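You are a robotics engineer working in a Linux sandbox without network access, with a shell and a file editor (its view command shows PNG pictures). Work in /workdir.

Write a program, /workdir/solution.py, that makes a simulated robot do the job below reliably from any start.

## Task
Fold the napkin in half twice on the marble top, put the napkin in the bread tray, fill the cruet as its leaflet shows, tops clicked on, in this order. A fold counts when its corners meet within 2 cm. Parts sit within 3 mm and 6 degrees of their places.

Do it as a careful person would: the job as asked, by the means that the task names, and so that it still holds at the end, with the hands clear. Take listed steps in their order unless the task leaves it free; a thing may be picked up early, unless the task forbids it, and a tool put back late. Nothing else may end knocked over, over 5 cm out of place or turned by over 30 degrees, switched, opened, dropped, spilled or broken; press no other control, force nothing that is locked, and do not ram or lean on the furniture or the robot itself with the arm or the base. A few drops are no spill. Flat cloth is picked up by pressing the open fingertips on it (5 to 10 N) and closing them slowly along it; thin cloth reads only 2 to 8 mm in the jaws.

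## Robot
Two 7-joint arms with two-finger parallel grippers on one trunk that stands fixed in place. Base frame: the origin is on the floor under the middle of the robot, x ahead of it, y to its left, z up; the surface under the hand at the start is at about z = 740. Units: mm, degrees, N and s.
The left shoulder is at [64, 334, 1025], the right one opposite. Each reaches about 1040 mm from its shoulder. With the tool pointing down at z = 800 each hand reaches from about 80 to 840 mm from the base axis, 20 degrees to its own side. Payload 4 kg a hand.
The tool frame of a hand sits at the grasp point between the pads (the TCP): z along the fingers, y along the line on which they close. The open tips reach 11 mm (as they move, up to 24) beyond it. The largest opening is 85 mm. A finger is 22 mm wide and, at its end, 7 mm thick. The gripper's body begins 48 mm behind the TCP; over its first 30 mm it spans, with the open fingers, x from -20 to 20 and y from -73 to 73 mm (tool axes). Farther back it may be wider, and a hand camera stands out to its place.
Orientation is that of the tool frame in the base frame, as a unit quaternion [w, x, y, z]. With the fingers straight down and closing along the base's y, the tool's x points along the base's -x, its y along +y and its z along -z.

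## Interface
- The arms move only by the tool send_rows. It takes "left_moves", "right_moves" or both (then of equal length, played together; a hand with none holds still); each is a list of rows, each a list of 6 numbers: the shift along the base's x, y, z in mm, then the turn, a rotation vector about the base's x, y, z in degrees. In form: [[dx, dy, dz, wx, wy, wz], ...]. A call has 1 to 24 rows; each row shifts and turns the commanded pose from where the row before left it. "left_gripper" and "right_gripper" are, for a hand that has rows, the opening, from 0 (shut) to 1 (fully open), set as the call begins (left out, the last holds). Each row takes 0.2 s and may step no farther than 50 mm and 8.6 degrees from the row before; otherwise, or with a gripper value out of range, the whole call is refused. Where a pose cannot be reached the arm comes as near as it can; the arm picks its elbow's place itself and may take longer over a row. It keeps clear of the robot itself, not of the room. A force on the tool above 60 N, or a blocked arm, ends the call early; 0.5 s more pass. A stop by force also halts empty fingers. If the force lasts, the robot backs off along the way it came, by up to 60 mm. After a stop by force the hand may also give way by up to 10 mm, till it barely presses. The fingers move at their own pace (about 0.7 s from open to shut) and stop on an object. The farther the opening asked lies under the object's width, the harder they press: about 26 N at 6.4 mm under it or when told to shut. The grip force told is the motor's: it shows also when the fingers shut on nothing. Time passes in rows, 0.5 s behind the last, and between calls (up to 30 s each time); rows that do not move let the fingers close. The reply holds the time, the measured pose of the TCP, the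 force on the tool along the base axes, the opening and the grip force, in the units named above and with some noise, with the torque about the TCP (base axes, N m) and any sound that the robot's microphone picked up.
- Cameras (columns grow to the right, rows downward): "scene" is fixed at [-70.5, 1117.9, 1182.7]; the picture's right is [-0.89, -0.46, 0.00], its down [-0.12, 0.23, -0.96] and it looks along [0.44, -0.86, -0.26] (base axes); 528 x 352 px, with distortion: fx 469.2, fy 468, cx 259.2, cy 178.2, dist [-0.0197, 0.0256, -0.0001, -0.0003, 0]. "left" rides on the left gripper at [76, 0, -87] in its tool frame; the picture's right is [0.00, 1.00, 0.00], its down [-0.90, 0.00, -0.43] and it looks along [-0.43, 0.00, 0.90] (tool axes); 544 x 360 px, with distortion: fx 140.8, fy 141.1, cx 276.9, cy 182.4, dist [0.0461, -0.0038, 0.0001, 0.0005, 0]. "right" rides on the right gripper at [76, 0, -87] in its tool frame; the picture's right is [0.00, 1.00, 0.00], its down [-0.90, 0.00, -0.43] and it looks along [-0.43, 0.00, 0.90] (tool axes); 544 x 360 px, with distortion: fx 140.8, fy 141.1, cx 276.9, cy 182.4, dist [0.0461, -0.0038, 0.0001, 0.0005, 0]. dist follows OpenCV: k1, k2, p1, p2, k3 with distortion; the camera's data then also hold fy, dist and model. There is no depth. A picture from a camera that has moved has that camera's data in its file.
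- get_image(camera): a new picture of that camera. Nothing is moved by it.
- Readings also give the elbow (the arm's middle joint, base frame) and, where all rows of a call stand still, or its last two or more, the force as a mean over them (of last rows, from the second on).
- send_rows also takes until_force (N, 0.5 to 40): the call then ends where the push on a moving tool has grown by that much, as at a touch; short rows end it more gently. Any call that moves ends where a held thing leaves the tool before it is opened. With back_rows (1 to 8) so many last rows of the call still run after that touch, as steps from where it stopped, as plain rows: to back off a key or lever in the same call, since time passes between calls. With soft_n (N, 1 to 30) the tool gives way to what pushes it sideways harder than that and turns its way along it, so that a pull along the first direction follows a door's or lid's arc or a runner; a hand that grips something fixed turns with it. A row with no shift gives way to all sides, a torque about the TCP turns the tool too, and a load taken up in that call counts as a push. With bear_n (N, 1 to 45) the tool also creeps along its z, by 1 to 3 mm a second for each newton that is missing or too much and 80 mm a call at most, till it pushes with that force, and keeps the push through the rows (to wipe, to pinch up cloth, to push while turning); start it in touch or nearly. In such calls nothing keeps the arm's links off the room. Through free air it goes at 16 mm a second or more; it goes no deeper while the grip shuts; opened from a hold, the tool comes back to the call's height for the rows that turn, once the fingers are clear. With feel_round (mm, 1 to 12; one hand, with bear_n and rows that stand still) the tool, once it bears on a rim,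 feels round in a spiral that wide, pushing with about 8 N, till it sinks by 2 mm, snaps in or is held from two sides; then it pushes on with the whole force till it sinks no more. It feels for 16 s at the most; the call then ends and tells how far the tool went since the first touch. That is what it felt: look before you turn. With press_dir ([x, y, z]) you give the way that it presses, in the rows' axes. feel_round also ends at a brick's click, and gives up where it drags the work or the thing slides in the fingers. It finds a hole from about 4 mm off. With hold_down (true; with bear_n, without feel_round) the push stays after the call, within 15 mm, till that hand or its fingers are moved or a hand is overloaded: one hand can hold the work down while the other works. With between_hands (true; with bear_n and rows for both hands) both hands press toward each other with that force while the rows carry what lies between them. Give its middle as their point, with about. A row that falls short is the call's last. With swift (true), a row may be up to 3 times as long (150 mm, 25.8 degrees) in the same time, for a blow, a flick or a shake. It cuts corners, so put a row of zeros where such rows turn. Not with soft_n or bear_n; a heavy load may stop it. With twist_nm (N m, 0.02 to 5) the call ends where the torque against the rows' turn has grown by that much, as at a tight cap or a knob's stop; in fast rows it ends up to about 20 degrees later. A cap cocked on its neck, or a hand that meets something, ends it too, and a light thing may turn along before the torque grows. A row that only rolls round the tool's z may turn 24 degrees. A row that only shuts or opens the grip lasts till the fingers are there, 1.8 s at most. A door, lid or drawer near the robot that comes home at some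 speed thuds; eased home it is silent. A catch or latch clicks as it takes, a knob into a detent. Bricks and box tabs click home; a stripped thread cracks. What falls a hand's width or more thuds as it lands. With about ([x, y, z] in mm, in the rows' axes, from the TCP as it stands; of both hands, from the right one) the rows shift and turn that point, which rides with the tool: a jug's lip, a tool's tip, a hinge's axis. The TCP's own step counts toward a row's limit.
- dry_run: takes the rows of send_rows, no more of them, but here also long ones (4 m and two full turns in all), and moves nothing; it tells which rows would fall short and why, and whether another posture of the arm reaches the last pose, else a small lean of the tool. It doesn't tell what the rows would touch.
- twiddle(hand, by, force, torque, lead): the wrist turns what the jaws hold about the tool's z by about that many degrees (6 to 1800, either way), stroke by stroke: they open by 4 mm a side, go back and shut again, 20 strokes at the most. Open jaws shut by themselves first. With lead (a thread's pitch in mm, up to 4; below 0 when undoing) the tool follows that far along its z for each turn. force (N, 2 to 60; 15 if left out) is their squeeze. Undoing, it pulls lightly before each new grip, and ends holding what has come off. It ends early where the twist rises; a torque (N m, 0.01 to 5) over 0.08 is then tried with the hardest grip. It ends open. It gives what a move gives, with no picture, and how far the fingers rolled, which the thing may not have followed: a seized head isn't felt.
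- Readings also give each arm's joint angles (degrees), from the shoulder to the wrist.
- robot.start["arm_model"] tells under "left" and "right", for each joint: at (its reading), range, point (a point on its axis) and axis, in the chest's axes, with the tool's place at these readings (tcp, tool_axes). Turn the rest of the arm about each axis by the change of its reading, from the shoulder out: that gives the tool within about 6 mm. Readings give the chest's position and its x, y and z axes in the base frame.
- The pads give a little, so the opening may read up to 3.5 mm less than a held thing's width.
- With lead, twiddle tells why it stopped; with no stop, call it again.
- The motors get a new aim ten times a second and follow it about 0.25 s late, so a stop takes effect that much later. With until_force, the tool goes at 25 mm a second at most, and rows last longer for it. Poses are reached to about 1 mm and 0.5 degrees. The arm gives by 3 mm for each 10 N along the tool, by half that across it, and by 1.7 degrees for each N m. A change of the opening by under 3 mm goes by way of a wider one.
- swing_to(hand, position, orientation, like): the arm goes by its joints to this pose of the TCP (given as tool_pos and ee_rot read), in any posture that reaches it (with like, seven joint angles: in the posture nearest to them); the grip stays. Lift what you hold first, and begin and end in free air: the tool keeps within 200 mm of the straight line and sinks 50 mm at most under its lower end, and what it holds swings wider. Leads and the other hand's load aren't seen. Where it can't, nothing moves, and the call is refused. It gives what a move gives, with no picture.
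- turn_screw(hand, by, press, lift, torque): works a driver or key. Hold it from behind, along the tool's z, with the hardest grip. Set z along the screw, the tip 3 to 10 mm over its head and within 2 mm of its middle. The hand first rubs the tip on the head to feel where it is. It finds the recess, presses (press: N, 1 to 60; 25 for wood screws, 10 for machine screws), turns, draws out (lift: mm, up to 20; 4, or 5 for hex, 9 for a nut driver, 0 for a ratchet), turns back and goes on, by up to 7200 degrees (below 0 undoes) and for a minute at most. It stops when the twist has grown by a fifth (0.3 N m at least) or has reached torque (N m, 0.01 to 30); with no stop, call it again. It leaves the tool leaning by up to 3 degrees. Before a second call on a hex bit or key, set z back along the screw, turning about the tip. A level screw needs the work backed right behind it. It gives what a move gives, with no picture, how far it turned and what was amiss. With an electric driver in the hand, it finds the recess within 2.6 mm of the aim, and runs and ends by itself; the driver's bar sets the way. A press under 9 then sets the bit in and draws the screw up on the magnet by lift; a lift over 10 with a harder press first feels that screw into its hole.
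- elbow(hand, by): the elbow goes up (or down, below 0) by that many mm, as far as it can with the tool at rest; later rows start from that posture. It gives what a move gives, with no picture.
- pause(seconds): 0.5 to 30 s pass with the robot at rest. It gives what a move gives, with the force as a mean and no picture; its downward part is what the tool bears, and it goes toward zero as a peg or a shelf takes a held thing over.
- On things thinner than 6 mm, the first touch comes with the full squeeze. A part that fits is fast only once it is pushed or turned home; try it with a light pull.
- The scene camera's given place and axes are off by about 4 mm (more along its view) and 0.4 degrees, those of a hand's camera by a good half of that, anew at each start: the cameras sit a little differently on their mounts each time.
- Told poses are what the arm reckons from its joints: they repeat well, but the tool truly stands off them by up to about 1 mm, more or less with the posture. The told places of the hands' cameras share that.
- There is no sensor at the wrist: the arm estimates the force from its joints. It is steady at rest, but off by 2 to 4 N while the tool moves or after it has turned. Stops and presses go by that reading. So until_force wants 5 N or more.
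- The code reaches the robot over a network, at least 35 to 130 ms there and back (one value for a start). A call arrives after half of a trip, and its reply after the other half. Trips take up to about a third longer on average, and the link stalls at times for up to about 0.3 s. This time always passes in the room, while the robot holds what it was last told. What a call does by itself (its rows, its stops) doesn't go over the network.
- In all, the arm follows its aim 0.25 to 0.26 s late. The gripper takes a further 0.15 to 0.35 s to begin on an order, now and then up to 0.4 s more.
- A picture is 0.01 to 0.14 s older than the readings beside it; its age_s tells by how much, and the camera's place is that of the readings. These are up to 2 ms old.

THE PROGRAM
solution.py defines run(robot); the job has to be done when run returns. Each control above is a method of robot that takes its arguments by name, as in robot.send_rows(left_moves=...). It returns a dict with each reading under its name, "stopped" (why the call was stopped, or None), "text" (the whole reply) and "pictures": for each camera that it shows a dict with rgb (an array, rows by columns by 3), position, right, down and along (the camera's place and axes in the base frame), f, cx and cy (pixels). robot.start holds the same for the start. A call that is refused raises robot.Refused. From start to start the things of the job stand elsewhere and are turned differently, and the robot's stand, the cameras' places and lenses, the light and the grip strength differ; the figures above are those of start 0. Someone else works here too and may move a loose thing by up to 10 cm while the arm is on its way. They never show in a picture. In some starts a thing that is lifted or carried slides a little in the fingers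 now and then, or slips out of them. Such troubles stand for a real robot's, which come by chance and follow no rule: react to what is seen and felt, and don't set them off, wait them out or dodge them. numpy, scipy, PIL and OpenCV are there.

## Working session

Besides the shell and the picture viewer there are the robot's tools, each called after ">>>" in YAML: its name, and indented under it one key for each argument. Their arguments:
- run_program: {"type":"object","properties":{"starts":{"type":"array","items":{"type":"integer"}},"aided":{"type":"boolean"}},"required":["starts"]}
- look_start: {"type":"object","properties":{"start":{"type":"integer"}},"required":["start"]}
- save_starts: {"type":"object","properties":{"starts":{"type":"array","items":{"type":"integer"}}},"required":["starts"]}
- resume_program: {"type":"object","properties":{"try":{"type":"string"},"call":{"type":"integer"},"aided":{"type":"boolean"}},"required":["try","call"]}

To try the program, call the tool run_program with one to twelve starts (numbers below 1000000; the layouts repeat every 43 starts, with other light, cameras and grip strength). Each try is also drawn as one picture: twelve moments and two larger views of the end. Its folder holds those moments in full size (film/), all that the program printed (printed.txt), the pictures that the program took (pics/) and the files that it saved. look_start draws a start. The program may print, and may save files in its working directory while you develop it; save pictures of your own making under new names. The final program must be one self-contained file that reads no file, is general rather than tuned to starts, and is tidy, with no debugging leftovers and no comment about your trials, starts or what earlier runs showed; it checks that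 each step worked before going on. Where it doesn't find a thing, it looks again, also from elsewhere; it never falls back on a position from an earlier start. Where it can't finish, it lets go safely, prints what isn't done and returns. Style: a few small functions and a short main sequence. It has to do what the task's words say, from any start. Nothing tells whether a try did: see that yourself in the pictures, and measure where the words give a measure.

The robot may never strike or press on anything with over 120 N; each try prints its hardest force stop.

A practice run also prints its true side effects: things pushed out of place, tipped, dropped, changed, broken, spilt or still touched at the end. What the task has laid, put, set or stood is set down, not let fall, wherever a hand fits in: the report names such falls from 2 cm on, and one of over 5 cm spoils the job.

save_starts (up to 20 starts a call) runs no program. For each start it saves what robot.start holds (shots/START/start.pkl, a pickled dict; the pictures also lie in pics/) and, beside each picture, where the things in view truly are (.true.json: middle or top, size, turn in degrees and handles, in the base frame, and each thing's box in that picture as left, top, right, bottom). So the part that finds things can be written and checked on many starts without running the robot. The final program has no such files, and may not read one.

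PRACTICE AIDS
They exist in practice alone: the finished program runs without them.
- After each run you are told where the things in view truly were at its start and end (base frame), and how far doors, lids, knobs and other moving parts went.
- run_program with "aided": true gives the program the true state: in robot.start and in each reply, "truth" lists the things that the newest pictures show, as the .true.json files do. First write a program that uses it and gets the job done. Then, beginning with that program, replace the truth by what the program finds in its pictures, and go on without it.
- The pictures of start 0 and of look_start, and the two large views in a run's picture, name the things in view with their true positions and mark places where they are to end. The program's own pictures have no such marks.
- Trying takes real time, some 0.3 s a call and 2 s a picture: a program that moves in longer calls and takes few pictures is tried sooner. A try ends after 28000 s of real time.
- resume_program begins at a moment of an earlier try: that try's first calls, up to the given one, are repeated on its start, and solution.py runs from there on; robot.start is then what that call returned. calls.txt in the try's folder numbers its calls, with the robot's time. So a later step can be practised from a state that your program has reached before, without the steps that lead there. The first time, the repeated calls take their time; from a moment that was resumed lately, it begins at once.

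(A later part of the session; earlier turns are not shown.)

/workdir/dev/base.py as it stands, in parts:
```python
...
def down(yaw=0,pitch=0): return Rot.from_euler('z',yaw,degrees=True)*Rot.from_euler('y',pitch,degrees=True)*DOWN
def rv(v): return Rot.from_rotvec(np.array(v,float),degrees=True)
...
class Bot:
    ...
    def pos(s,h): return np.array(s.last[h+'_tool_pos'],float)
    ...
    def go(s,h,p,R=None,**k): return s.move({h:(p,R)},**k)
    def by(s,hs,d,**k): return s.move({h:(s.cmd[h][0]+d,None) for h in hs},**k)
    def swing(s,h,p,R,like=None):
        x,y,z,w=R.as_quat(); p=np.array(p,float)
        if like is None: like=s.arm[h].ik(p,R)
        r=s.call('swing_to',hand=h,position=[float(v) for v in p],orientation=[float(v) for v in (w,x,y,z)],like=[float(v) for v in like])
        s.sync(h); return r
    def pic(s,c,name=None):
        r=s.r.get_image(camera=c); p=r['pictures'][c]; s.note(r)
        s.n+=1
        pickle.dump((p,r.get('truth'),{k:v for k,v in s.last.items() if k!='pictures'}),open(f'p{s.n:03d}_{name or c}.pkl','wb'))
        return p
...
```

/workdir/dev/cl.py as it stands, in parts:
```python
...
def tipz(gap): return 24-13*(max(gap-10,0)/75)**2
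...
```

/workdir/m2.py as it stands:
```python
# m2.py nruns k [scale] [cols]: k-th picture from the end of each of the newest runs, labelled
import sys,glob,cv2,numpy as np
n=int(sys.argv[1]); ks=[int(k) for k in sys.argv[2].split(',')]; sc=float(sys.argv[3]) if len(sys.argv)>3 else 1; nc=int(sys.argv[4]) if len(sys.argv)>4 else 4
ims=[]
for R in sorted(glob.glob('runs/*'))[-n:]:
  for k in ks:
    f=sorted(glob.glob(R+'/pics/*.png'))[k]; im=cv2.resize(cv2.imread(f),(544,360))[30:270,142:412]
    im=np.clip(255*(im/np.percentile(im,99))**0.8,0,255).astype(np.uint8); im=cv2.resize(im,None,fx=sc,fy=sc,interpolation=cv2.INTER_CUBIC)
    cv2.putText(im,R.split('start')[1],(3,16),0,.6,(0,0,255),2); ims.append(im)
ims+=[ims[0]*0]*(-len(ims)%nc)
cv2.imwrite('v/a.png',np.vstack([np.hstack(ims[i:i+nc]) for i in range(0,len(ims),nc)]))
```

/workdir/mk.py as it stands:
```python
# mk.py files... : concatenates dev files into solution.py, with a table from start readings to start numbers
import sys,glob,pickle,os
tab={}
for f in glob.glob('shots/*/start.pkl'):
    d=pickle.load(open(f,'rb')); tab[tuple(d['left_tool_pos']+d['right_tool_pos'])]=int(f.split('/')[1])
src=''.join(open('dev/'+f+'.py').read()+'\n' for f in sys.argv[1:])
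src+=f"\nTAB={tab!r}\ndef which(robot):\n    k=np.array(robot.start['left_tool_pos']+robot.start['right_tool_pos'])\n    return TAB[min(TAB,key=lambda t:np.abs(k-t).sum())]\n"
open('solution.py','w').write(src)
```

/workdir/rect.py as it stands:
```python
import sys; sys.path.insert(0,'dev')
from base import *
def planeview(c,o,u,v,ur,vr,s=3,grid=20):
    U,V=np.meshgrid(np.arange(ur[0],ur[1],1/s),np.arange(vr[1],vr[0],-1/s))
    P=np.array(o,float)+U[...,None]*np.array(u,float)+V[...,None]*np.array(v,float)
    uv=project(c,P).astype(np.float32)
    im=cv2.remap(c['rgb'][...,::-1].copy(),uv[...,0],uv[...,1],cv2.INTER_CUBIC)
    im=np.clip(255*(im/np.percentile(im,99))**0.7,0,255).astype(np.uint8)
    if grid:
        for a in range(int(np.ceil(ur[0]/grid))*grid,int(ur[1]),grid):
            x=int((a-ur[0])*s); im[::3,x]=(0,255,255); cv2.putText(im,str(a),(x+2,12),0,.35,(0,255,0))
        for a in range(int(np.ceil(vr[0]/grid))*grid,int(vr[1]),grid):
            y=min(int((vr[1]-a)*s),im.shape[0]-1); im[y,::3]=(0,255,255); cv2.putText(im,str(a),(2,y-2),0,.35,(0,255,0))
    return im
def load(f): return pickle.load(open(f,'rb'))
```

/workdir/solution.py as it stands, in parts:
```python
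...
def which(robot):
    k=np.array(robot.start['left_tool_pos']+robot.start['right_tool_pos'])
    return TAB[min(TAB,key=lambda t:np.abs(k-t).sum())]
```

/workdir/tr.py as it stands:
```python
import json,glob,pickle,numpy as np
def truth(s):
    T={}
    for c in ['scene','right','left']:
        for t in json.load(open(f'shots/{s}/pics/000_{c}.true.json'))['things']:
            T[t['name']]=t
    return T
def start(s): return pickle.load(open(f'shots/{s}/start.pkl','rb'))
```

>>> run_program:
  starts: [4,47,90,133,176,219]
  aided: true

```text
start 4: the program ran to its end; ended at 117 s after 52 calls; force stops 0; side effects: none; picture: runs/018_start4/film.png
truly, at the start (base frame, mm): napkin middle [571.0, 44.0, 741.0], its own corners [[408.0, 170.0, 741.0], [437.0, -112.0, 741.0], [734.0, -90.0, 741.0], [703.0, 206.0, 741.0]], 100% lying open; marble top top [643.0, -15.0, 740.0], turned -90.0 degrees; tray top [591.0, 344.0, 745.0], turned -78.0 degrees; cruet stand middle [644.0, -218.0, 751.0], turned -98.0 degrees; oil bottle middle [688.0, -409.0, 791.0], turned -66.0 degrees; salt shaker middle [442.0, -238.0, 775.0], turned 155.0 degrees; chilli pot middle [503.0, -306.0, 767.0], turned -88.0 degrees; cheese pot middle [520.0, -192.0, 767.0], turned 4.0 degrees; bottle cap middle [530.0, -428.0, 748.0], turned -21.0 degrees; shaker top middle [364.0, -60.0, 749.0], turned -80.0 degrees; chilli pot lid middle [423.0, -424.0, 747.0], turned -40.0 degrees; cheese pot lid middle [613.0, -369.0, 747.0], turned 175.0 degrees; bread tray middle [591.0, 344.0, 757.0], turned -78.0 degrees
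truly, at the end (base frame, mm): napkin middle [594.0, 356.0, 753.0], its own corners [[530.0, 282.0, 771.0], [541.0, 296.0, 763.0], [540.0, 269.0, 746.0], [537.0, 287.0, 771.0]], 24% lying open; marble top top [643.0, -15.0, 740.0], turned -90.0 degrees; tray top [591.0, 344.0, 745.0], turned -78.0 degrees; cruet stand middle [644.0, -218.0, 751.0], turned -98.0 degrees; oil bottle middle [688.0, -409.0, 791.0], turned -66.0 degrees; salt shaker middle [442.0, -238.0, 775.0], turned 155.0 degrees; chilli pot middle [503.0, -306.0, 767.0], turned -88.0 degrees; cheese pot middle [520.0, -192.0, 767.0], turned 4.0 degrees; bottle cap middle [530.0, -428.0, 748.0], turned -21.0 degrees; shaker top middle [364.0, -60.0, 749.0], turned -80.0 degrees; chilli pot lid middle [423.0, -424.0, 747.0], turned -40.0 degrees; cheese pot lid middle [613.0, -369.0, 747.0], turned 175.0 degrees; bread tray middle [591.0, 344.0, 757.0], turned -78.0 degrees; label middle [588.0, 548.0, 816.0], turned -90.0 degrees; label feeder middle [641.0, 548.0, 777.0], turned -90.0 degrees; mailer right inner wall middle [455.0, 624.0, 741.0], turned to 0.0 degrees (shut 90.0, open 0.0)
truly, parts that move: mailer right inner wall turns from 90 (shut) to 0 (open) degrees: 0 at the start, 0 to 0 on the way, 0 at the end
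64 18 736 80 150
fold1 [[6, -4, 1], [-25, 10, 21]] 762.0 0.5
fold2 2.8 [[-17, 5, 12], [0, -13, 16], [-19, -11, 15]] 761.0 0.26
   lifted [(2.8, 34.7)]
up [[-22, 4, 13], [-9, -13, 19], [-22, -6, 20]] 826.0 0.19
rim [[-2, 22, 13], [-16, 7, 19], [-13, 18, 18]] 836.0 0.18
laid [[5, 27, 17], [-9, 14, 24], [-1, 18, 25]] 779.0 0.22
done [[4, 27, 17], [-9, 14, 25], [-1, 18, 25]] 778.0 0.24
SPREAD 31

start 47: the program ran to its end; ended at 120 s after 52 calls; force stops 0; side effects: none; picture: runs/018_start47/film.png
truly, at the start (base frame, mm): napkin middle [571.0, 44.0, 741.0], its own corners [[408.0, 170.0, 741.0], [437.0, -112.0, 741.0], [734.0, -90.0, 741.0], [703.0, 206.0, 741.0]], 100% lying open; marble top top [643.0, -15.0, 740.0], turned -90.0 degrees; tray top [591.0, 344.0, 745.0], turned -78.0 degrees; cruet stand middle [644.0, -218.0, 751.0], turned -98.0 degrees; oil bottle middle [688.0, -409.0, 791.0], turned -66.0 degrees; salt shaker middle [442.0, -238.0, 775.0], turned 155.0 degrees; chilli pot middle [503.0, -306.0, 767.0], turned -88.0 degrees; cheese pot middle [520.0, -192.0, 767.0], turned 4.0 degrees; bottle cap middle [530.0, -428.0, 748.0], turned -21.0 degrees; shaker top middle [364.0, -60.0, 749.0], turned -80.0 degrees; chilli pot lid middle [423.0, -424.0, 747.0], turned -40.0 degrees; cheese pot lid middle [613.0, -369.0, 747.0], turned 175.0 degrees; bread tray middle [591.0, 344.0, 757.0], turned -78.0 degrees; cruet leaflet middle [851.0, -196.0, 873.0], turned -87.0 degrees
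truly, at the end (base frame, mm): napkin middle [595.0, 350.0, 751.0], its own corners [[535.0, 270.0, 748.0], [535.0, 267.0, 746.0], [537.0, 263.0, 746.0], [550.0, 271.0, 749.0]], 23% lying open; marble top top [643.0, -15.0, 740.0], turned -90.0 degrees; tray top [591.0, 344.0, 745.0], turned -78.0 degrees; cruet stand middle [644.0, -218.0, 751.0], turned -98.0 degrees; oil bottle middle [688.0, -409.0, 791.0], turned -66.0 degrees; salt shaker middle [442.0, -238.0, 775.0], turned 155.0 degrees; chilli pot middle [503.0, -306.0, 767.0], turned -88.0 degrees; cheese pot middle [520.0, -192.0, 767.0], turned 4.0 degrees; bottle cap middle [530.0, -428.0, 748.0], turned -21.0 degrees; shaker top middle [364.0, -60.0, 749.0], turned -80.0 degrees; chilli pot lid middle [423.0, -424.0, 747.0], turned -40.0 degrees; cheese pot lid middle [613.0, -369.0, 747.0], turned 175.0 degrees; bread tray middle [591.0, 344.0, 757.0], turned -78.0 degrees; label middle [588.0, 548.0, 816.0], turned -90.0 degrees; label feeder middle [641.0, 548.0, 777.0], turned -90.0 degrees; mailer right inner wall middle [455.0, 624.0, 741.0], turned to 0.0 degrees (shut 90.0, open 0.0)
truly, parts that move: mailer right inner wall turns from 90 (shut) to 0 (open) degrees: 0 at the start, 0 to 0 on the way, 0 at the end
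64 18 736 120 150
fold1 [[4, -3, 0], [0, 1, 2]] 753.0 0.51
fold2 3.9 [[-1, 1, 1], [1, -3, 2], [2, 2, 3]] 757.0 0.26
   lifted [(3.1, 21.5)]
up [[-2, 1, 1], [-3, 0, 1], [-3, 8, 2]] 862.0 0.15
rim [[-2, 4, 0], [-2, 6, 1], [9, 7, 2]] 832.0 0.16
laid [[-2, 4, 0], [-1, 7, 2], [15, 7, 2]] 779.0 0.22
done [[-2, 4, 0], [-1, 7, 2], [14, 6, 3]] 779.0 0.23
SPREAD 15

start 90: the program ran to its end; ended at 122 s after 53 calls; force stops 0; side effects: none; picture: runs/018_start90/film.png
truly, at the start (base frame, mm): napkin middle [571.0, 44.0, 741.0], its own corners [[408.0, 170.0, 741.0], [437.0, -112.0, 741.0], [734.0, -90.0, 741.0], [703.0, 206.0, 741.0]], 100% lying open; marble top top [643.0, -15.0, 740.0], turned -90.0 degrees; tray top [591.0, 344.0, 745.0], turned -78.0 degrees; cruet stand middle [644.0, -218.0, 751.0], turned -98.0 degrees; oil bottle middle [688.0, -409.0, 791.0], turned -66.0 degrees; salt shaker middle [442.0, -238.0, 775.0], turned 155.0 degrees; chilli pot middle [503.0, -306.0, 767.0], turned -88.0 degrees; cheese pot middle [520.0, -192.0, 767.0], turned 4.0 degrees; bottle cap middle [530.0, -428.0, 748.0], turned -21.0 degrees; shaker top middle [364.0, -60.0, 749.0], turned -80.0 degrees; chilli pot lid middle [423.0, -424.0, 747.0], turned -40.0 degrees; cheese pot lid middle [613.0, -369.0, 747.0], turned 175.0 degrees; bread tray middle [591.0, 344.0, 757.0], turned -78.0 degrees; cruet leaflet middle [851.0, -196.0, 873.0], turned -87.0 degrees
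truly, at the end (base frame, mm): napkin middle [592.0, 348.0, 751.0], its own corners [[527.0, 272.0, 748.0], [529.0, 269.0, 747.0], [530.0, 264.0, 746.0], [542.0, 272.0, 749.0]], 24% lying open; marble top top [643.0, -15.0, 740.0], turned -90.0 degrees; tray top [591.0, 344.0, 745.0], turned -78.0 degrees; cruet stand middle [644.0, -218.0, 751.0], turned -98.0 degrees; oil bottle middle [688.0, -409.0, 791.0], turned -66.0 degrees; salt shaker middle [442.0, -238.0, 775.0], turned 155.0 degrees; chilli pot middle [503.0, -306.0, 767.0], turned -88.0 degrees; cheese pot middle [520.0, -192.0, 767.0], turned 4.0 degrees; bottle cap middle [530.0, -428.0, 748.0], turned -21.0 degrees; shaker top middle [364.0, -60.0, 749.0], turned -80.0 degrees; chilli pot lid middle [423.0, -424.0, 747.0], turned -40.0 degrees; cheese pot lid middle [613.0, -369.0, 747.0], turned 175.0 degrees; bread tray middle [591.0, 344.0, 757.0], turned -78.0 degrees; label middle [588.0, 548.0, 816.0], turned -90.0 degrees; label feeder middle [641.0, 548.0, 777.0], turned -90.0 degrees; mailer right inner wall middle [455.0, 624.0, 741.0], turned to 0.0 degrees (shut 90.0, open 0.0)
truly, parts that move: mailer right inner wall turns from 90 (shut) to 0 (open) degrees: 0 at the start, 0 to 0 on the way, 0 at the end
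64 18 736 240 230
fold1 [[4, -2, 0], [-1, 2, 6]] 752.0 0.51
fold2 3.7 [[-1, 2, 1], [2, -4, 3], [3, 2, 3]] 758.0 0.26
   lifted [(3.0, 35.8)]
up [[3, 0, 5], [4, -3, 5], [8, -4, 19]] 983.0 0.12
rim [[-3, -21, 4], [-7, -21, 6], [1, -18, 13]] 831.0 0.15
laid [[0, 6, 1], [-2, 9, 2], [13, 7, 3]] 778.0 0.21
done [[0, 5, 1], [-2, 8, 2], [13, 7, 3]] 776.0 0.24
SPREAD 15

start 133: the program ran to its end; ended at 111 s after 52 calls; force stops 0; side effects: none; picture: runs/018_start133/film.png
truly, at the start (base frame, mm): napkin middle [571.0, 44.0, 741.0], its own corners [[408.0, 170.0, 741.0], [437.0, -112.0, 741.0], [734.0, -90.0, 741.0], [703.0, 206.0, 741.0]], 100% lying open; marble top top [643.0, -15.0, 740.0], turned -90.0 degrees; tray top [591.0, 344.0, 745.0], turned -78.0 degrees; cruet stand middle [644.0, -218.0, 751.0], turned -98.0 degrees; oil bottle middle [688.0, -409.0, 791.0], turned -66.0 degrees; salt shaker middle [442.0, -238.0, 775.0], turned 155.0 degrees; chilli pot middle [503.0, -306.0, 767.0], turned -88.0 degrees; cheese pot middle [520.0, -192.0, 767.0], turned 4.0 degrees; bottle cap middle [530.0, -428.0, 748.0], turned -21.0 degrees; shaker top middle [364.0, -60.0, 749.0], turned -80.0 degrees; chilli pot lid middle [423.0, -424.0, 747.0], turned -40.0 degrees; cheese pot lid middle [613.0, -369.0, 747.0], turned 175.0 degrees; bread tray middle [591.0, 344.0, 757.0], turned -78.0 degrees
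truly, at the end (base frame, mm): napkin middle [599.0, 349.0, 751.0], its own corners [[544.0, 264.0, 748.0], [545.0, 264.0, 747.0], [543.0, 261.0, 746.0], [558.0, 266.0, 749.0]], 23% lying open; marble top top [643.0, -15.0, 740.0], turned -90.0 degrees; tray top [591.0, 344.0, 745.0], turned -78.0 degrees; cruet stand middle [644.0, -218.0, 751.0], turned -98.0 degrees; oil bottle middle [688.0, -409.0, 791.0], turned -66.0 degrees; salt shaker middle [442.0, -238.0, 775.0], turned 155.0 degrees; chilli pot middle [503.0, -306.0, 767.0], turned -88.0 degrees; cheese pot middle [520.0, -192.0, 767.0], turned 4.0 degrees; bottle cap middle [530.0, -428.0, 748.0], turned -21.0 degrees; shaker top middle [364.0, -60.0, 749.0], turned -80.0 degrees; chilli pot lid middle [423.0, -424.0, 747.0], turned -40.0 degrees; cheese pot lid middle [613.0, -369.0, 747.0], turned 175.0 degrees; bread tray middle [591.0, 344.0, 757.0], turned -78.0 degrees; label middle [588.0, 548.0, 816.0], turned -90.0 degrees; label feeder middle [641.0, 548.0, 777.0], turned -90.0 degrees; mailer right inner wall middle [455.0, 624.0, 741.0], turned to 0.0 degrees (shut 90.0, open 0.0)
truly, parts that move: mailer right inner wall turns from 90 (shut) to 0 (open) degrees: 0 at the start, 0 to 0 on the way, 0 at the end
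56 13 736 80 200
fold1 [[3, -2, 0], [-2, 0, 6]] 754.0 0.51
fold2 4.8 [[-2, 3, 1], [1, -2, 3], [3, 4, 4]] 759.0 0.27
   lifted [(2.7, 24.8)]
up [[-2, 3, 1], [1, 0, 2], [2, 9, 3]] 820.0 0.18
rim [[2, 3, 1], [0, 0, 2], [9, 1, 2]] 830.0 0.17
laid [[2, 3, 1], [1, 3, 2], [17, 4, 3]] 779.0 0.21
done [[2, 3, 1], [1, 3, 2], [15, 3, 3]] 777.0 0.23
SPREAD 16

start 176: the program ran to its end; ended at 120 s after 52 calls; force stops 0; side effects: none; picture: runs/018_start176/film.png
truly, at the start (base frame, mm): napkin middle [571.0, 44.0, 741.0], its own corners [[408.0, 170.0, 741.0], [437.0, -112.0, 741.0], [734.0, -90.0, 741.0], [703.0, 206.0, 741.0]], 100% lying open; marble top top [643.0, -15.0, 740.0], turned -90.0 degrees; tray top [591.0, 344.0, 745.0], turned -78.0 degrees; cruet stand middle [644.0, -218.0, 751.0], turned -98.0 degrees; oil bottle middle [688.0, -409.0, 791.0], turned -66.0 degrees; salt shaker middle [442.0, -238.0, 775.0], turned 155.0 degrees; chilli pot middle [503.0, -306.0, 767.0], turned -88.0 degrees; cheese pot middle [520.0, -192.0, 767.0], turned 4.0 degrees; bottle cap middle [530.0, -428.0, 748.0], turned -21.0 degrees; shaker top middle [364.0, -60.0, 749.0], turned -80.0 degrees; chilli pot lid middle [423.0, -424.0, 747.0], turned -40.0 degrees; cheese pot lid middle [613.0, -369.0, 747.0], turned 175.0 degrees; bread tray middle [591.0, 344.0, 757.0], turned -78.0 degrees; cruet leaflet middle [851.0, -196.0, 873.0], turned -87.0 degrees; label middle [588.0, 548.0, 816.0], turned -90.0 degrees
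truly, at the end (base frame, mm): napkin middle [603.0, 347.0, 751.0], its own corners [[550.0, 263.0, 748.0], [557.0, 258.0, 747.0], [557.0, 256.0, 746.0], [551.0, 267.0, 749.0]], 23% lying open; marble top top [643.0, -15.0, 740.0], turned -90.0 degrees; tray top [591.0, 344.0, 745.0], turned -78.0 degrees; cruet stand middle [644.0, -218.0, 751.0], turned -98.0 degrees; oil bottle middle [688.0, -409.0, 791.0], turned -66.0 degrees; salt shaker middle [442.0, -238.0, 775.0], turned 155.0 degrees; chilli pot middle [503.0, -306.0, 767.0], turned -88.0 degrees; cheese pot middle [520.0, -192.0, 767.0], turned 4.0 degrees; bottle cap middle [530.0, -428.0, 748.0], turned -21.0 degrees; shaker top middle [364.0, -60.0, 749.0], turned -80.0 degrees; chilli pot lid middle [423.0, -424.0, 747.0], turned -40.0 degrees; cheese pot lid middle [613.0, -369.0, 747.0], turned 175.0 degrees; bread tray middle [591.0, 344.0, 757.0], turned -78.0 degrees; label middle [588.0, 548.0, 816.0], turned -90.0 degrees; label feeder middle [641.0, 548.0, 777.0], turned -90.0 degrees; mailer right inner wall middle [455.0, 624.0, 741.0], turned to 0.0 degrees (shut 90.0, open 0.0)
truly, parts that move: mailer right inner wall turns from 90 (shut) to 0 (open) degrees: 0 at the start, 0 to 0 on the way, 0 at the end
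76 24 736 100 150
fold1 [[3, -2, 0], [-1, 2, 1]] 753.0 0.51
fold2 3.5 [[-2, 2, 1], [-4, -8, 2], [-13, -7, 3]] 758.0 0.26
   lifted [(3.5, 12.4)]
up [[-2, 0, 1], [-2, -8, 1], [-9, -8, 2]] 847.0 0.14
rim [[0, 2, 1], [-10, 1, 1], [-14, 9, 2]] 837.0 0.15
laid [[0, 3, 1], [-6, 9, 2], [-5, 13, 3]] 783.0 0.2
done [[0, 2, 1], [-6, 8, 2], [-5, 12, 3]] 780.0 0.23
SPREAD 12

start 219: the program ran to its end; ended at 122 s after 51 calls; force stops 0; side effects: none; picture: runs/018_start219/film.png
truly, at the start (base frame, mm): napkin middle [571.0, 44.0, 741.0], its own corners [[408.0, 170.0, 741.0], [437.0, -112.0, 741.0], [734.0, -90.0, 741.0], [703.0, 206.0, 741.0]], 100% lying open; marble top top [643.0, -15.0, 740.0], turned -90.0 degrees; tray top [591.0, 344.0, 745.0], turned -78.0 degrees; cruet stand middle [644.0, -218.0, 751.0], turned -98.0 degrees; oil bottle middle [688.0, -409.0, 791.0], turned -66.0 degrees; salt shaker middle [442.0, -238.0, 775.0], turned 155.0 degrees; chilli pot middle [503.0, -306.0, 767.0], turned -88.0 degrees; cheese pot middle [520.0, -192.0, 767.0], turned 4.0 degrees; bottle cap middle [530.0, -428.0, 748.0], turned -21.0 degrees; shaker top middle [364.0, -60.0, 749.0], turned -80.0 degrees; chilli pot lid middle [423.0, -424.0, 747.0], turned -40.0 degrees; cheese pot lid middle [613.0, -369.0, 747.0], turned 175.0 degrees; bread tray middle [591.0, 344.0, 757.0], turned -78.0 degrees; label middle [588.0, 548.0, 816.0], turned -90.0 degrees
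truly, at the end (base frame, mm): napkin middle [582.0, 360.0, 759.0], its own corners [[515.0, 292.0, 747.0], [523.0, 288.0, 747.0], [522.0, 279.0, 746.0], [532.0, 285.0, 749.0]], 19% lying open; marble top top [643.0, -15.0, 740.0], turned -90.0 degrees; tray top [591.0, 344.0, 745.0], turned -78.0 degrees; cruet stand middle [644.0, -218.0, 751.0], turned -98.0 degrees; oil bottle middle [688.0, -409.0, 791.0], turned -66.0 degrees; salt shaker middle [442.0, -238.0, 775.0], turned 155.0 degrees; chilli pot middle [503.0, -306.0, 767.0], turned -88.0 degrees; cheese pot middle [520.0, -192.0, 767.0], turned 4.0 degrees; bottle cap middle [530.0, -428.0, 748.0], turned -21.0 degrees; shaker top middle [364.0, -60.0, 749.0], turned -80.0 degrees; cheese pot lid middle [613.0, -369.0, 747.0], turned 175.0 degrees; bread tray middle [591.0, 344.0, 757.0], turned -78.0 degrees; label middle [588.0, 548.0, 816.0], turned -90.0 degrees; label feeder middle [641.0, 548.0, 777.0], turned -90.0 degrees; mailer right inner wall middle [455.0, 624.0, 741.0], turned to 0.0 degrees (shut 90.0, open 0.0); mailer right wall top middle [455.0, 657.0, 741.0], turned to 0.0 degrees (shut 90.0, open 0.0)
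truly, parts that move: mailer right inner wall turns from 90 (shut) to 0 (open) degrees: 0 at the start, 0 to 0 on the way, 0 at the end; mailer right wall top turns from 90 (shut) to 0 (open) degrees: 0 at the start, 0 to 0 on the way, 0 at the end
64 18 736 240 0
fold1 [[4, -3, 0], [-1, 4, 1]] 752.0 0.51
fold2 2.7 [[-1, 4, 1], [2, -4, 2], [6, 4, 8]] 761.0 0.26
   lifted [(2.7, 44.0)]
up [[23, 2, 15], [29, -11, 17], [36, -11, 30]] 978.0 0.12
laid [[4, 9, 2], [-2, 14, 3], [19, 5, 7]] 788.0 0.18
done [[2, 9, 1], [-5, 14, 1], [11, 5, 3]] 789.0 0.19
SPREAD 18
```

```bash
cd /workdir; python3 m2.py 6 -1 1.4 3
```

```text
(no output)
```

View /workdir/v/a.png

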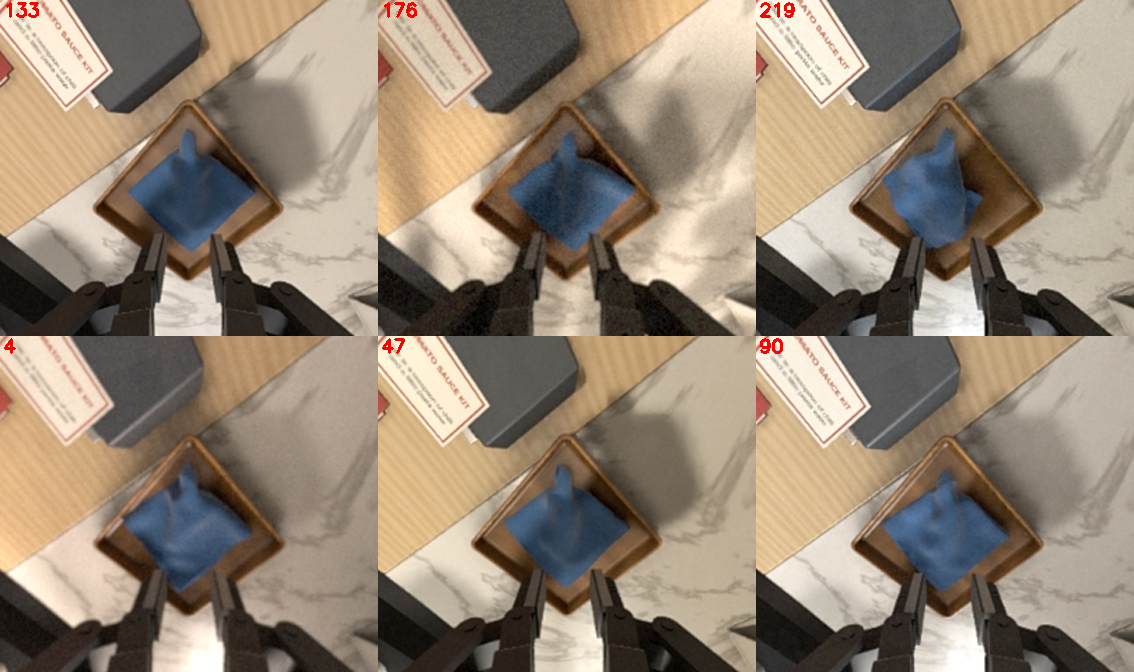

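```bash
cd /workdir; cat > dev/e9.py <<'EOF'
def run(robot):
    b=Bot(robot); h='right'
    b.swing('left',[400,300,1000],down(90))
    b.swing(h,[450,-250,1000],down(-90)); b.pic(h)
    st=np.array(b.T['cruet stand']['centre'])
    b.go(h,[st[0],st[1]-40,880]); b.pic(h)
    b.go(h,[st[0],st[1]-30,790]); b.pic(h)
    b.go(h,[st[0],st[1]-40,900])
    for n in ['cheese pot','chilli pot','salt shaker','oil bottle','bottle cap','shaker top','chilli pot lid','cheese pot lid']:
        t=b.T[n]; p=np.array(t['centre']); z=t['foot_top_z'][1]
        b.go(h,np.r_[p[:2],900]); b.go(h,np.r_[p[:2],z-5],down(-90)); b.pic(h,n.replace(' ','_')); b.go(h,np.r_[p[:2],900])
EOF
python3 mk.py base cl e9
```

```text
(no output)
```

>>> run_program:
  starts: [4]
  aided: true

```text
start 4: the program ran to its end; ended at 59 s after 40 calls; force stops 0; side effects: none; picture: runs/019_start4/film.png
truly, at the start (base frame, mm): napkin middle [571.0, 44.0, 741.0], its own corners [[408.0, 170.0, 741.0], [437.0, -112.0, 741.0], [734.0, -90.0, 741.0], [703.0, 206.0, 741.0]], 100% lying open; marble top top [643.0, -15.0, 740.0], turned -90.0 degrees; tray top [591.0, 344.0, 745.0], turned -78.0 degrees; cruet stand middle [644.0, -218.0, 751.0], turned -98.0 degrees; oil bottle middle [688.0, -409.0, 791.0], turned -66.0 degrees; salt shaker middle [442.0, -238.0, 775.0], turned 155.0 degrees; chilli pot middle [503.0, -306.0, 767.0], turned -88.0 degrees; cheese pot middle [520.0, -192.0, 767.0], turned 4.0 degrees; bottle cap middle [530.0, -428.0, 748.0], turned -21.0 degrees; shaker top middle [364.0, -60.0, 749.0], turned -80.0 degrees; chilli pot lid middle [423.0, -424.0, 747.0], turned -40.0 degrees; cheese pot lid middle [613.0, -369.0, 747.0], turned 175.0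 degrees; bread tray middle [591.0, 344.0, 757.0], turned -78.0 degrees
truly, at the end (base frame, mm): napkin middle [571.0, 44.0, 741.0], its own corners [[408.0, 170.0, 741.0], [437.0, -112.0, 741.0], [734.0, -90.0, 741.0], [703.0, 206.0, 741.0]], 100% lying open; marble top top [643.0, -15.0, 740.0], turned -90.0 degrees; tray top [591.0, 344.0, 745.0], turned -78.0 degrees; cruet stand middle [644.0, -218.0, 751.0], turned -98.0 degrees; oil bottle middle [688.0, -409.0, 791.0], turned -66.0 degrees; salt shaker middle [442.0, -238.0, 775.0], turned 155.0 degrees; chilli pot middle [503.0, -306.0, 767.0], turned -88.0 degrees; cheese pot middle [520.0, -192.0, 767.0], turned 4.0 degrees; bottle cap middle [530.0, -428.0, 748.0], turned -21.0 degrees; shaker top middle [364.0, -60.0, 749.0], turned -80.0 degrees; chilli pot lid middle [423.0, -424.0, 747.0], turned -40.0 degrees; cheese pot lid middle [613.0, -369.0, 747.0], turned 175.0 degrees; cruet leaflet middle [851.0, -196.0, 873.0], turned -87.0 degrees; bread tray middle [591.0, 344.0, 757.0], turned -78.0 degrees; label middle [588.0, 548.0, 816.0], turned -90.0 degrees; label feeder middle [641.0, 548.0, 777.0], turned -90.0 degrees
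truly, parts that move: mailer right inner wall turns from 90 (shut) to 0 (open) degrees: 0 at the start, 0 to 0 on the way, 0 at the end
```

```bash
cd /workdir; cat > t2.py <<'EOF'
from rect import *
import glob
R=sorted(glob.glob('runs/*'))[-1]; fs=sorted(glob.glob(R+'/**/p0*.pkl',recursive=True)); ims=[]
from tr import truth
T=truth(4)
for f in fs[1:]:
    c=load(f)[0]; im=c['rgb'][...,::-1]; im=np.clip(255*(im/np.percentile(im,99))**0.7,0,255).astype(np.uint8)
    ims.append(cv2.resize(im[100:260,200:350] if 'right' not in f else im[70:230,200:350],None,fx=2.6,fy=2.6,interpolation=cv2.INTER_CUBIC))
cv2.imwrite('v/a.png',np.vstack([np.hstack(ims[:5]),np.hstack(ims[5:])]))
c=load(fs[2])[0]; a=np.radians(-98+90)
cv2.imwrite('v/b.png',np.hstack([planeview(c,[644,-218,z],[np.sin(a),-np.cos(a),0],[np.cos(a),np.sin(a),0],(-80,80),(-80,80),4,10) for z in (762,746)]))
EOF
python3 t2.py
```

```text
(no output)
```

View /workdir/v/a.png

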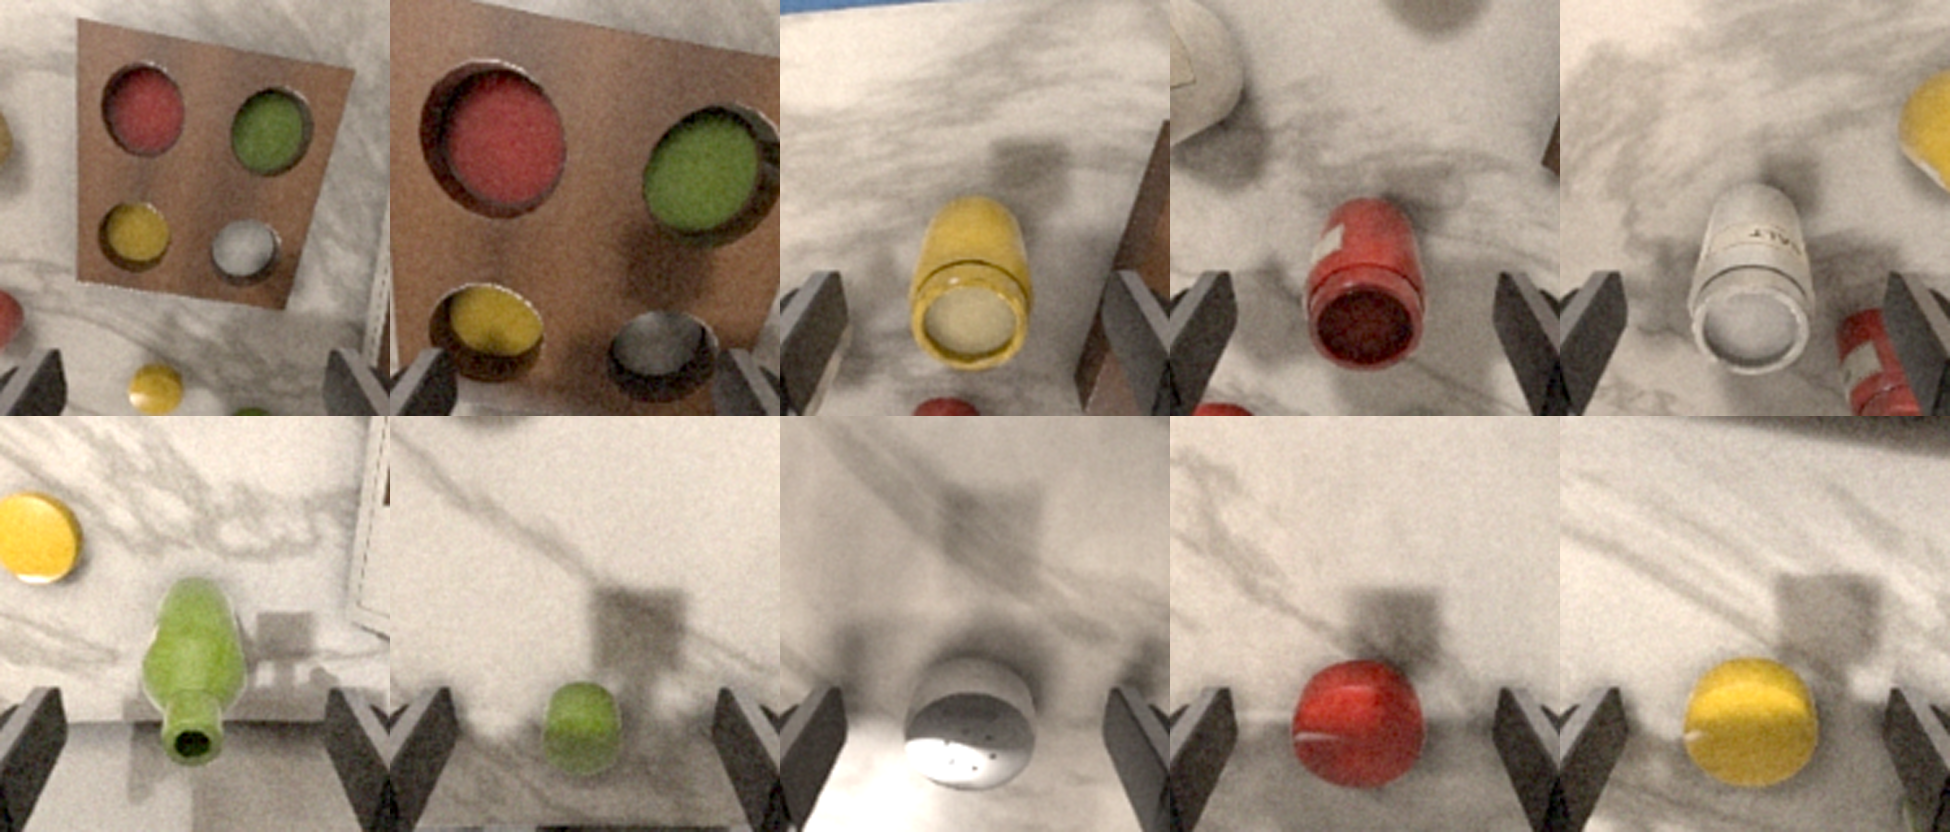

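View /workdir/v/b.png

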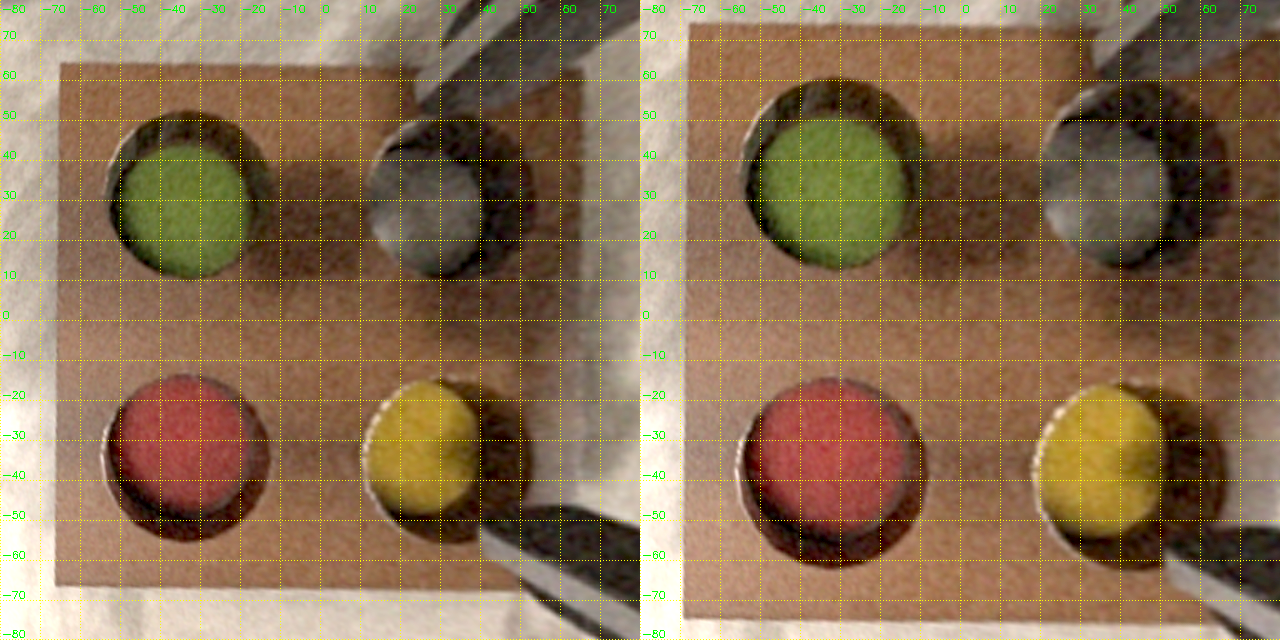

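```bash
cd /workdir; cat > dev/e10.py <<'EOF'
WELL={'cheese':(-33,-33),'chilli':(-33,33),'salt':(33,-33),'oil':(33,33)}
V={'cheese':('cheese pot','cheese pot lid',42,54),'chilli':('chilli pot','chilli pot lid',42,54),'salt':('salt shaker','shaker top',52,70),'oil':('oil bottle','bottle cap',62,102)}
def st(b,n):
    t=b.T[n]; return [t['centre'],t['tilt'],t['foot_top_z']]
def push(b,h,z,f,step=2):
    r=b.go(h,np.r_[b.cmd[h][0][:2],z],step=step,until_force=f); print('     z',b.pos(h)[2],b.last[h+'_contact_force'],b.last[h+'_finger_gap']); return r
def run(robot):
    b=Bot(robot); h='right'; s=which(robot); off={4:(0,0),47:(1.2,1.2),90:(3,0)}[s]
    b.swing('left',[400,300,1000],down(90))
    b.swing(h,[450,-250,1000],down(-90)); b.pic(h)
    S=b.T['cruet stand']; a=S['yaw']+90
    for top in (0,1):
        for k,(vn,tn,g,H) in V.items():
            n=tn if top else vn; p=np.array(b.T[n]['centre'])[:2]; d=rv([0,0,a]).apply(WELL[k]+(0,)); w=(S['centre']+d)[:2]
            yaw=np.degrees(np.arctan2(d[1],d[0])); yaw=(yaw+180)%180-180
            W=24 if n=='bottle cap' else 41; gz=741.5+tipz(W) if top else 740+g
            b.go(h,np.r_[p,930],down(-90),grip=(W+16)/85); b.go(h,np.r_[p,gz],step=25); b.by([h],[0,0,0],n=3,grip=0); print(n,'gap',b.last[h+'_finger_gap'],b.last[h+'_grasp_force'])
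            b.go(h,np.r_[p,930]); 
            if top: w=np.array(b.T[vn]['centre'])[:2]
            R=down(yaw); w=w+R.apply(off+(0,))[:2]
            b.go(h,np.r_[w,930],R)
            z0=gz+(6+H if top else 22)
            b.go(h,np.r_[w,z0+6],step=25); print('   ',st(b,n),'w',w,'z0',z0)
            push(b,h,z0-25,8); print('   ',st(b,n))
            push(b,h,z0-30,25); print('   ',st(b,n))
            b.by([h],[0,0,0],n=3,grip=(W+12)/85); b.go(h,np.r_[w,930]); print('   ',st(b,n),b.T['cruet stand']['centre'])
    b.go(h,[600,-300,900],down(-90)); b.pic(h)
EOF
python3 mk.py base cl e10
```

```text
(no output)
```

>>> run_program:
  starts: [4,90]
  aided: true

```text
start 4: the program ran to its end; ended at 176 s after 85 calls; force stops 0; side effects: none; picture: runs/020_start4/film.png
truly, at the start (base frame, mm): napkin middle [571.0, 44.0, 741.0], its own corners [[408.0, 170.0, 741.0], [437.0, -112.0, 741.0], [734.0, -90.0, 741.0], [703.0, 206.0, 741.0]], 100% lying open; marble top top [643.0, -15.0, 740.0], turned -90.0 degrees; tray top [591.0, 344.0, 745.0], turned -78.0 degrees; cruet stand middle [644.0, -218.0, 751.0], turned -98.0 degrees; oil bottle middle [688.0, -409.0, 791.0], turned -66.0 degrees; salt shaker middle [442.0, -238.0, 775.0], turned 155.0 degrees; chilli pot middle [503.0, -306.0, 767.0], turned -88.0 degrees; cheese pot middle [520.0, -192.0, 767.0], turned 4.0 degrees; bottle cap middle [530.0, -428.0, 748.0], turned -21.0 degrees; shaker top middle [364.0, -60.0, 749.0], turned -80.0 degrees; chilli pot lid middle [423.0, -424.0, 747.0], turned -40.0 degrees; cheese pot lid middle [613.0, -369.0, 747.0], turned 175.0 degrees; bread tray middle [591.0, 344.0, 757.0], turned -78.0 degrees
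truly, at the end (base frame, mm): napkin middle [571.0, 44.0, 741.0], its own corners [[408.0, 170.0, 741.0], [437.0, -112.0, 741.0], [734.0, -90.0, 741.0], [703.0, 206.0, 741.0]], 100% lying open; marble top top [643.0, -15.0, 740.0], turned -90.0 degrees; tray top [591.0, 344.0, 745.0], turned -78.0 degrees; cruet stand middle [644.0, -218.0, 751.0], turned -97.0 degrees; oil bottle middle [680.0, -189.0, 797.0], turned -118.0 degrees; salt shaker middle [673.0, -254.0, 781.0], turned -168.0 degrees; chilli pot middle [614.0, -181.0, 773.0], turned -49.0 degrees; cheese pot middle [520.0, -195.0, 767.0], turned 14.0 degrees; bottle cap middle [530.0, -428.0, 748.0], turned -21.0 degrees; shaker top middle [673.0, -254.0, 817.0], turned -42.0 degrees; chilli pot lid middle [614.0, -181.0, 799.0], turned -1.0 degrees; cheese pot lid middle [520.0, -195.0, 793.0], turned 119.0 degrees; cruet leaflet middle [851.0, -196.0, 873.0], turned -87.0 degrees; bread tray middle [591.0, 344.0, 757.0], turned -78.0 degrees; label middle [588.0, 548.0, 816.0], turned -90.0 degrees; label feeder middle [641.0, 548.0, 777.0], turned -90.0 degrees
truly, parts that move: mailer right inner wall turns from 90 (shut) to 0 (open) degrees: 0 at the start, 0 to 0 on the way, 0 at the end
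changed by as much as was asked; the commanded pose now lies on the row's line, as far along as the tool got
     z 839.4 [0.3, 0.2, 1.7] 40.5
    [[671.0, -255.0, 825.0], 1, [816.0, 834.0]]
   TXT heard: snap
     z 825.8 [-3.6, -0.4, 22.6] 40.0
    [[673.0, -255.0, 817.0], 0, [808.0, 826.0]]
    [[673.0, -255.0, 817.0], 0, [808.0, 826.0]] [644.0, -218.0, 751.0]
STOP stopped in row 6 (right hand): the arm was blocked (upper arm on something outside); the commanded pose is now the measured one
   TXT the right upper arm leant on something, up to 81 N
   TXT hardest press of base, trunk or arm so far: 80 N
   TXT stops so far: 1
   TXT stopped in row 6 (right hand): the arm was blocked (upper arm on something outside); the commanded pose is now the measured one
   TXT hardest press of base, trunk or arm so far: 80 N
   TXT stops so far: 1
bottle cap gap 0.0 26.1
   TXT hardest press of base, trunk or arm so far: 80 N
   TXT stops so far: 1
   TXT hardest press of base, trunk or arm so far: 80 N
   TXT stops so far: 1
   TXT hardest press of base, trunk or arm so far: 80 N
   TXT stops so far: 1
    [[530.0, -428.0, 748.0], 0, [740.0, 757.0]] w [ 680. -190.] z0 873.0470222222223
STOP stopped in row 9 (right hand): the force on the tool changed by as much as was asked; the commanded pose now lies on the row's line, as far along as the tool got
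   TXT hardest press of base, trunk or arm so far: 80 N
   TXT stops so far: 1
   TXT stopped in row 9 (right hand): the force on the tool changed by as much as was asked; the commanded pose now lies on the row's line, as far along as the tool got
     z 871.7 [-0.4, 0.2, 1.0] 0.0
    [[530.0, -428.0, 748.0], 0, [740.0, 757.0]]
STOP stopped in row 12 (right hand): the force on the tool changed by as much as was asked; the commanded pose now lies on the row's line, as far along as the tool got
   TXT hardest press of base, trunk or arm so far: 80 N
   TXT stops so far: 1
   TXT stopped in row 12 (right hand): the force on the tool changed by as much as was asked; the commanded pose now lies on the row's line, as far along as the tool got
     z 871.6 [-0.2, 0.4, 2.1] 0.0
    [[530.0, -428.0, 748.0], 0, [740.0, 757.0]]
   TXT hardest press of base, trunk or arm so far: 80 N
   TXT stops so far: 1
   TXT hardest press of base, trunk or arm so far: 80 N
   TXT stops so far: 1
    [[530.0, -428.0, 748.0], 0, [740.0, 757.0]] [644.0, -218.0, 751.0]
   TXT hardest press of base, trunk or arm so far: 80 N
   TXT stops so far: 1

start 90: the program ran to its end; ended at 188 s after 85 calls; force stops 0; side effects: none; picture: runs/020_start90/film.png
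truly, at the start (base frame, mm): napkin middle [571.0, 44.0, 741.0], its own corners [[408.0, 170.0, 741.0], [437.0, -112.0, 741.0], [734.0, -90.0, 741.0], [703.0, 206.0, 741.0]], 100% lying open; marble top top [643.0, -15.0, 740.0], turned -90.0 degrees; tray top [591.0, 344.0, 745.0], turned -78.0 degrees; cruet stand middle [644.0, -218.0, 751.0], turned -98.0 degrees; oil bottle middle [688.0, -409.0, 791.0], turned -66.0 degrees; salt shaker middle [442.0, -238.0, 775.0], turned 155.0 degrees; chilli pot middle [503.0, -306.0, 767.0], turned -88.0 degrees; cheese pot middle [520.0, -192.0, 767.0], turned 4.0 degrees; bottle cap middle [530.0, -428.0, 748.0], turned -21.0 degrees; shaker top middle [364.0, -60.0, 749.0], turned -80.0 degrees; chilli pot lid middle [423.0, -424.0, 747.0], turned -40.0 degrees; cheese pot lid middle [613.0, -369.0, 747.0], turned 175.0 degrees; bread tray middle [591.0, 344.0, 757.0], turned -78.0 degrees; cruet leaflet middle [851.0, -196.0, 873.0], turned -87.0 degrees
truly, at the end (base frame, mm): napkin middle [571.0, 44.0, 741.0], its own corners [[408.0, 170.0, 741.0], [437.0, -112.0, 741.0], [734.0, -90.0, 741.0], [703.0, 206.0, 741.0]], 100% lying open; marble top top [643.0, -15.0, 740.0], turned -90.0 degrees; tray top [591.0, 344.0, 745.0], turned -78.0 degrees; cruet stand middle [644.0, -217.0, 751.0], turned -98.0 degrees; oil bottle middle [682.0, -188.0, 797.0], turned -121.0 degrees; salt shaker middle [672.0, -253.0, 781.0], turned -168.0 degrees; chilli pot middle [616.0, -178.0, 773.0], turned -50.0 degrees; cheese pot middle [606.0, -245.0, 773.0], turned -48.0 degrees; bottle cap middle [688.0, -185.0, 852.0], turned -66.0 degrees; shaker top middle [672.0, -253.0, 818.0], turned -42.0 degrees; chilli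 pot lid middle [616.0, -178.0, 800.0], turned -5.0 degrees; cheese pot lid middle [606.0, -245.0, 800.0], turned 106.0 degrees; cruet leaflet middle [851.0, -196.0, 873.0], turned -87.0 degrees; bread tray middle [591.0, 344.0, 757.0], turned -78.0 degrees; label middle [588.0, 548.0, 816.0], turned -90.0 degrees; label feeder middle [641.0, 548.0, 777.0], turned -90.0 degrees
truly, parts that move: mailer right inner wall turns from 90 (shut) to 0 (open) degrees: 0 at the start, 0 to 0 on the way, 0 at the end
w's line, as far along as the tool got
   TXT stopped in row 8 (right hand): the force on the tool changed by as much as was asked; the commanded pose now lies on the row's line, as far along as the tool got
     z 822.0 [-0.3, -0.3, 0.4] 40.7
    [[613.0, -176.0, 807.0], 2, [799.0, 815.0]]
STOP stopped in row 15 (right hand): the force on the tool changed by as much as was asked; the commanded pose now lies on the row's line, as far along as the tool got
   TXT stopped in row 15 (right hand): the force on the tool changed by as much as was asked; the commanded pose now lies on the row's line, as far along as the tool got
     z 811.4 [-0.4, 0.1, 3.2] 40.3
    [[613.0, -175.0, 803.0], 19, [787.0, 819.0]]
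    [[616.0, -179.0, 800.0], 0, [793.0, 807.0]] [644.0, -217.0, 751.0]
shaker top gap 40.3 35.4
    [[668.0, -251.0, 830.0], 0, [821.0, 840.0]] w [ 669.2 -250.6] z0 839.2790222222222
STOP stopped in row 8 (right hand): the force on the tool changed by as much as was asked; the commanded pose now lies on the row's line, as far along as the tool got
   TXT stopped in row 8 (right hand): the force on the tool changed by as much as was asked; the commanded pose now lies on the row's line, as far along as the tool got
     z 838.1 [0.8, -0.7, -0.1] 40.3
    [[668.0, -251.0, 825.0], 2, [815.0, 835.0]]
STOP stopped in row 14 (right hand): the force on the tool changed by as much as was asked; the commanded pose now lies on the row's line, as far along as the tool got
   TXT stopped in row 14 (right hand): the force on the tool changed by as much as was asked; the commanded pose now lies on the row's line, as far along as the tool got
     z 830.9 [-0.8, 0.0, 0.1] 40.0
    [[670.0, -250.0, 823.0], 17, [807.0, 839.0]]
    [[672.0, -251.0, 821.0], 14, [805.0, 837.0]] [644.0, -217.0, 751.0]
bottle cap gap 24.1 35.7
    [[684.0, -187.0, 863.0], 0, [854.0, 872.0]] w [ 683.4 -186.2] z0 873.0470222222223
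STOP stopped in row 8 (right hand): the force on the tool changed by as much as was asked; the commanded pose now lies on the row's line, as far along as the tool got
   TXT stopped in row 8 (right hand): the force on the tool changed by as much as was asked; the commanded pose now lies on the row's line, as far along as the tool got
     z 872.7 [-1.3, 0.2, 0.4] 24.1
    [[684.0, -187.0, 856.0], 0, [848.0, 865.0]]
     z 860.7 [-3.0, -0.1, 23.5] 23.7
    [[688.0, -184.0, 850.0], 41, [834.0, 866.0]]
    [[688.0, -185.0, 852.0], 40, [836.0, 868.0]] [644.0, -217.0, 751.0]
```

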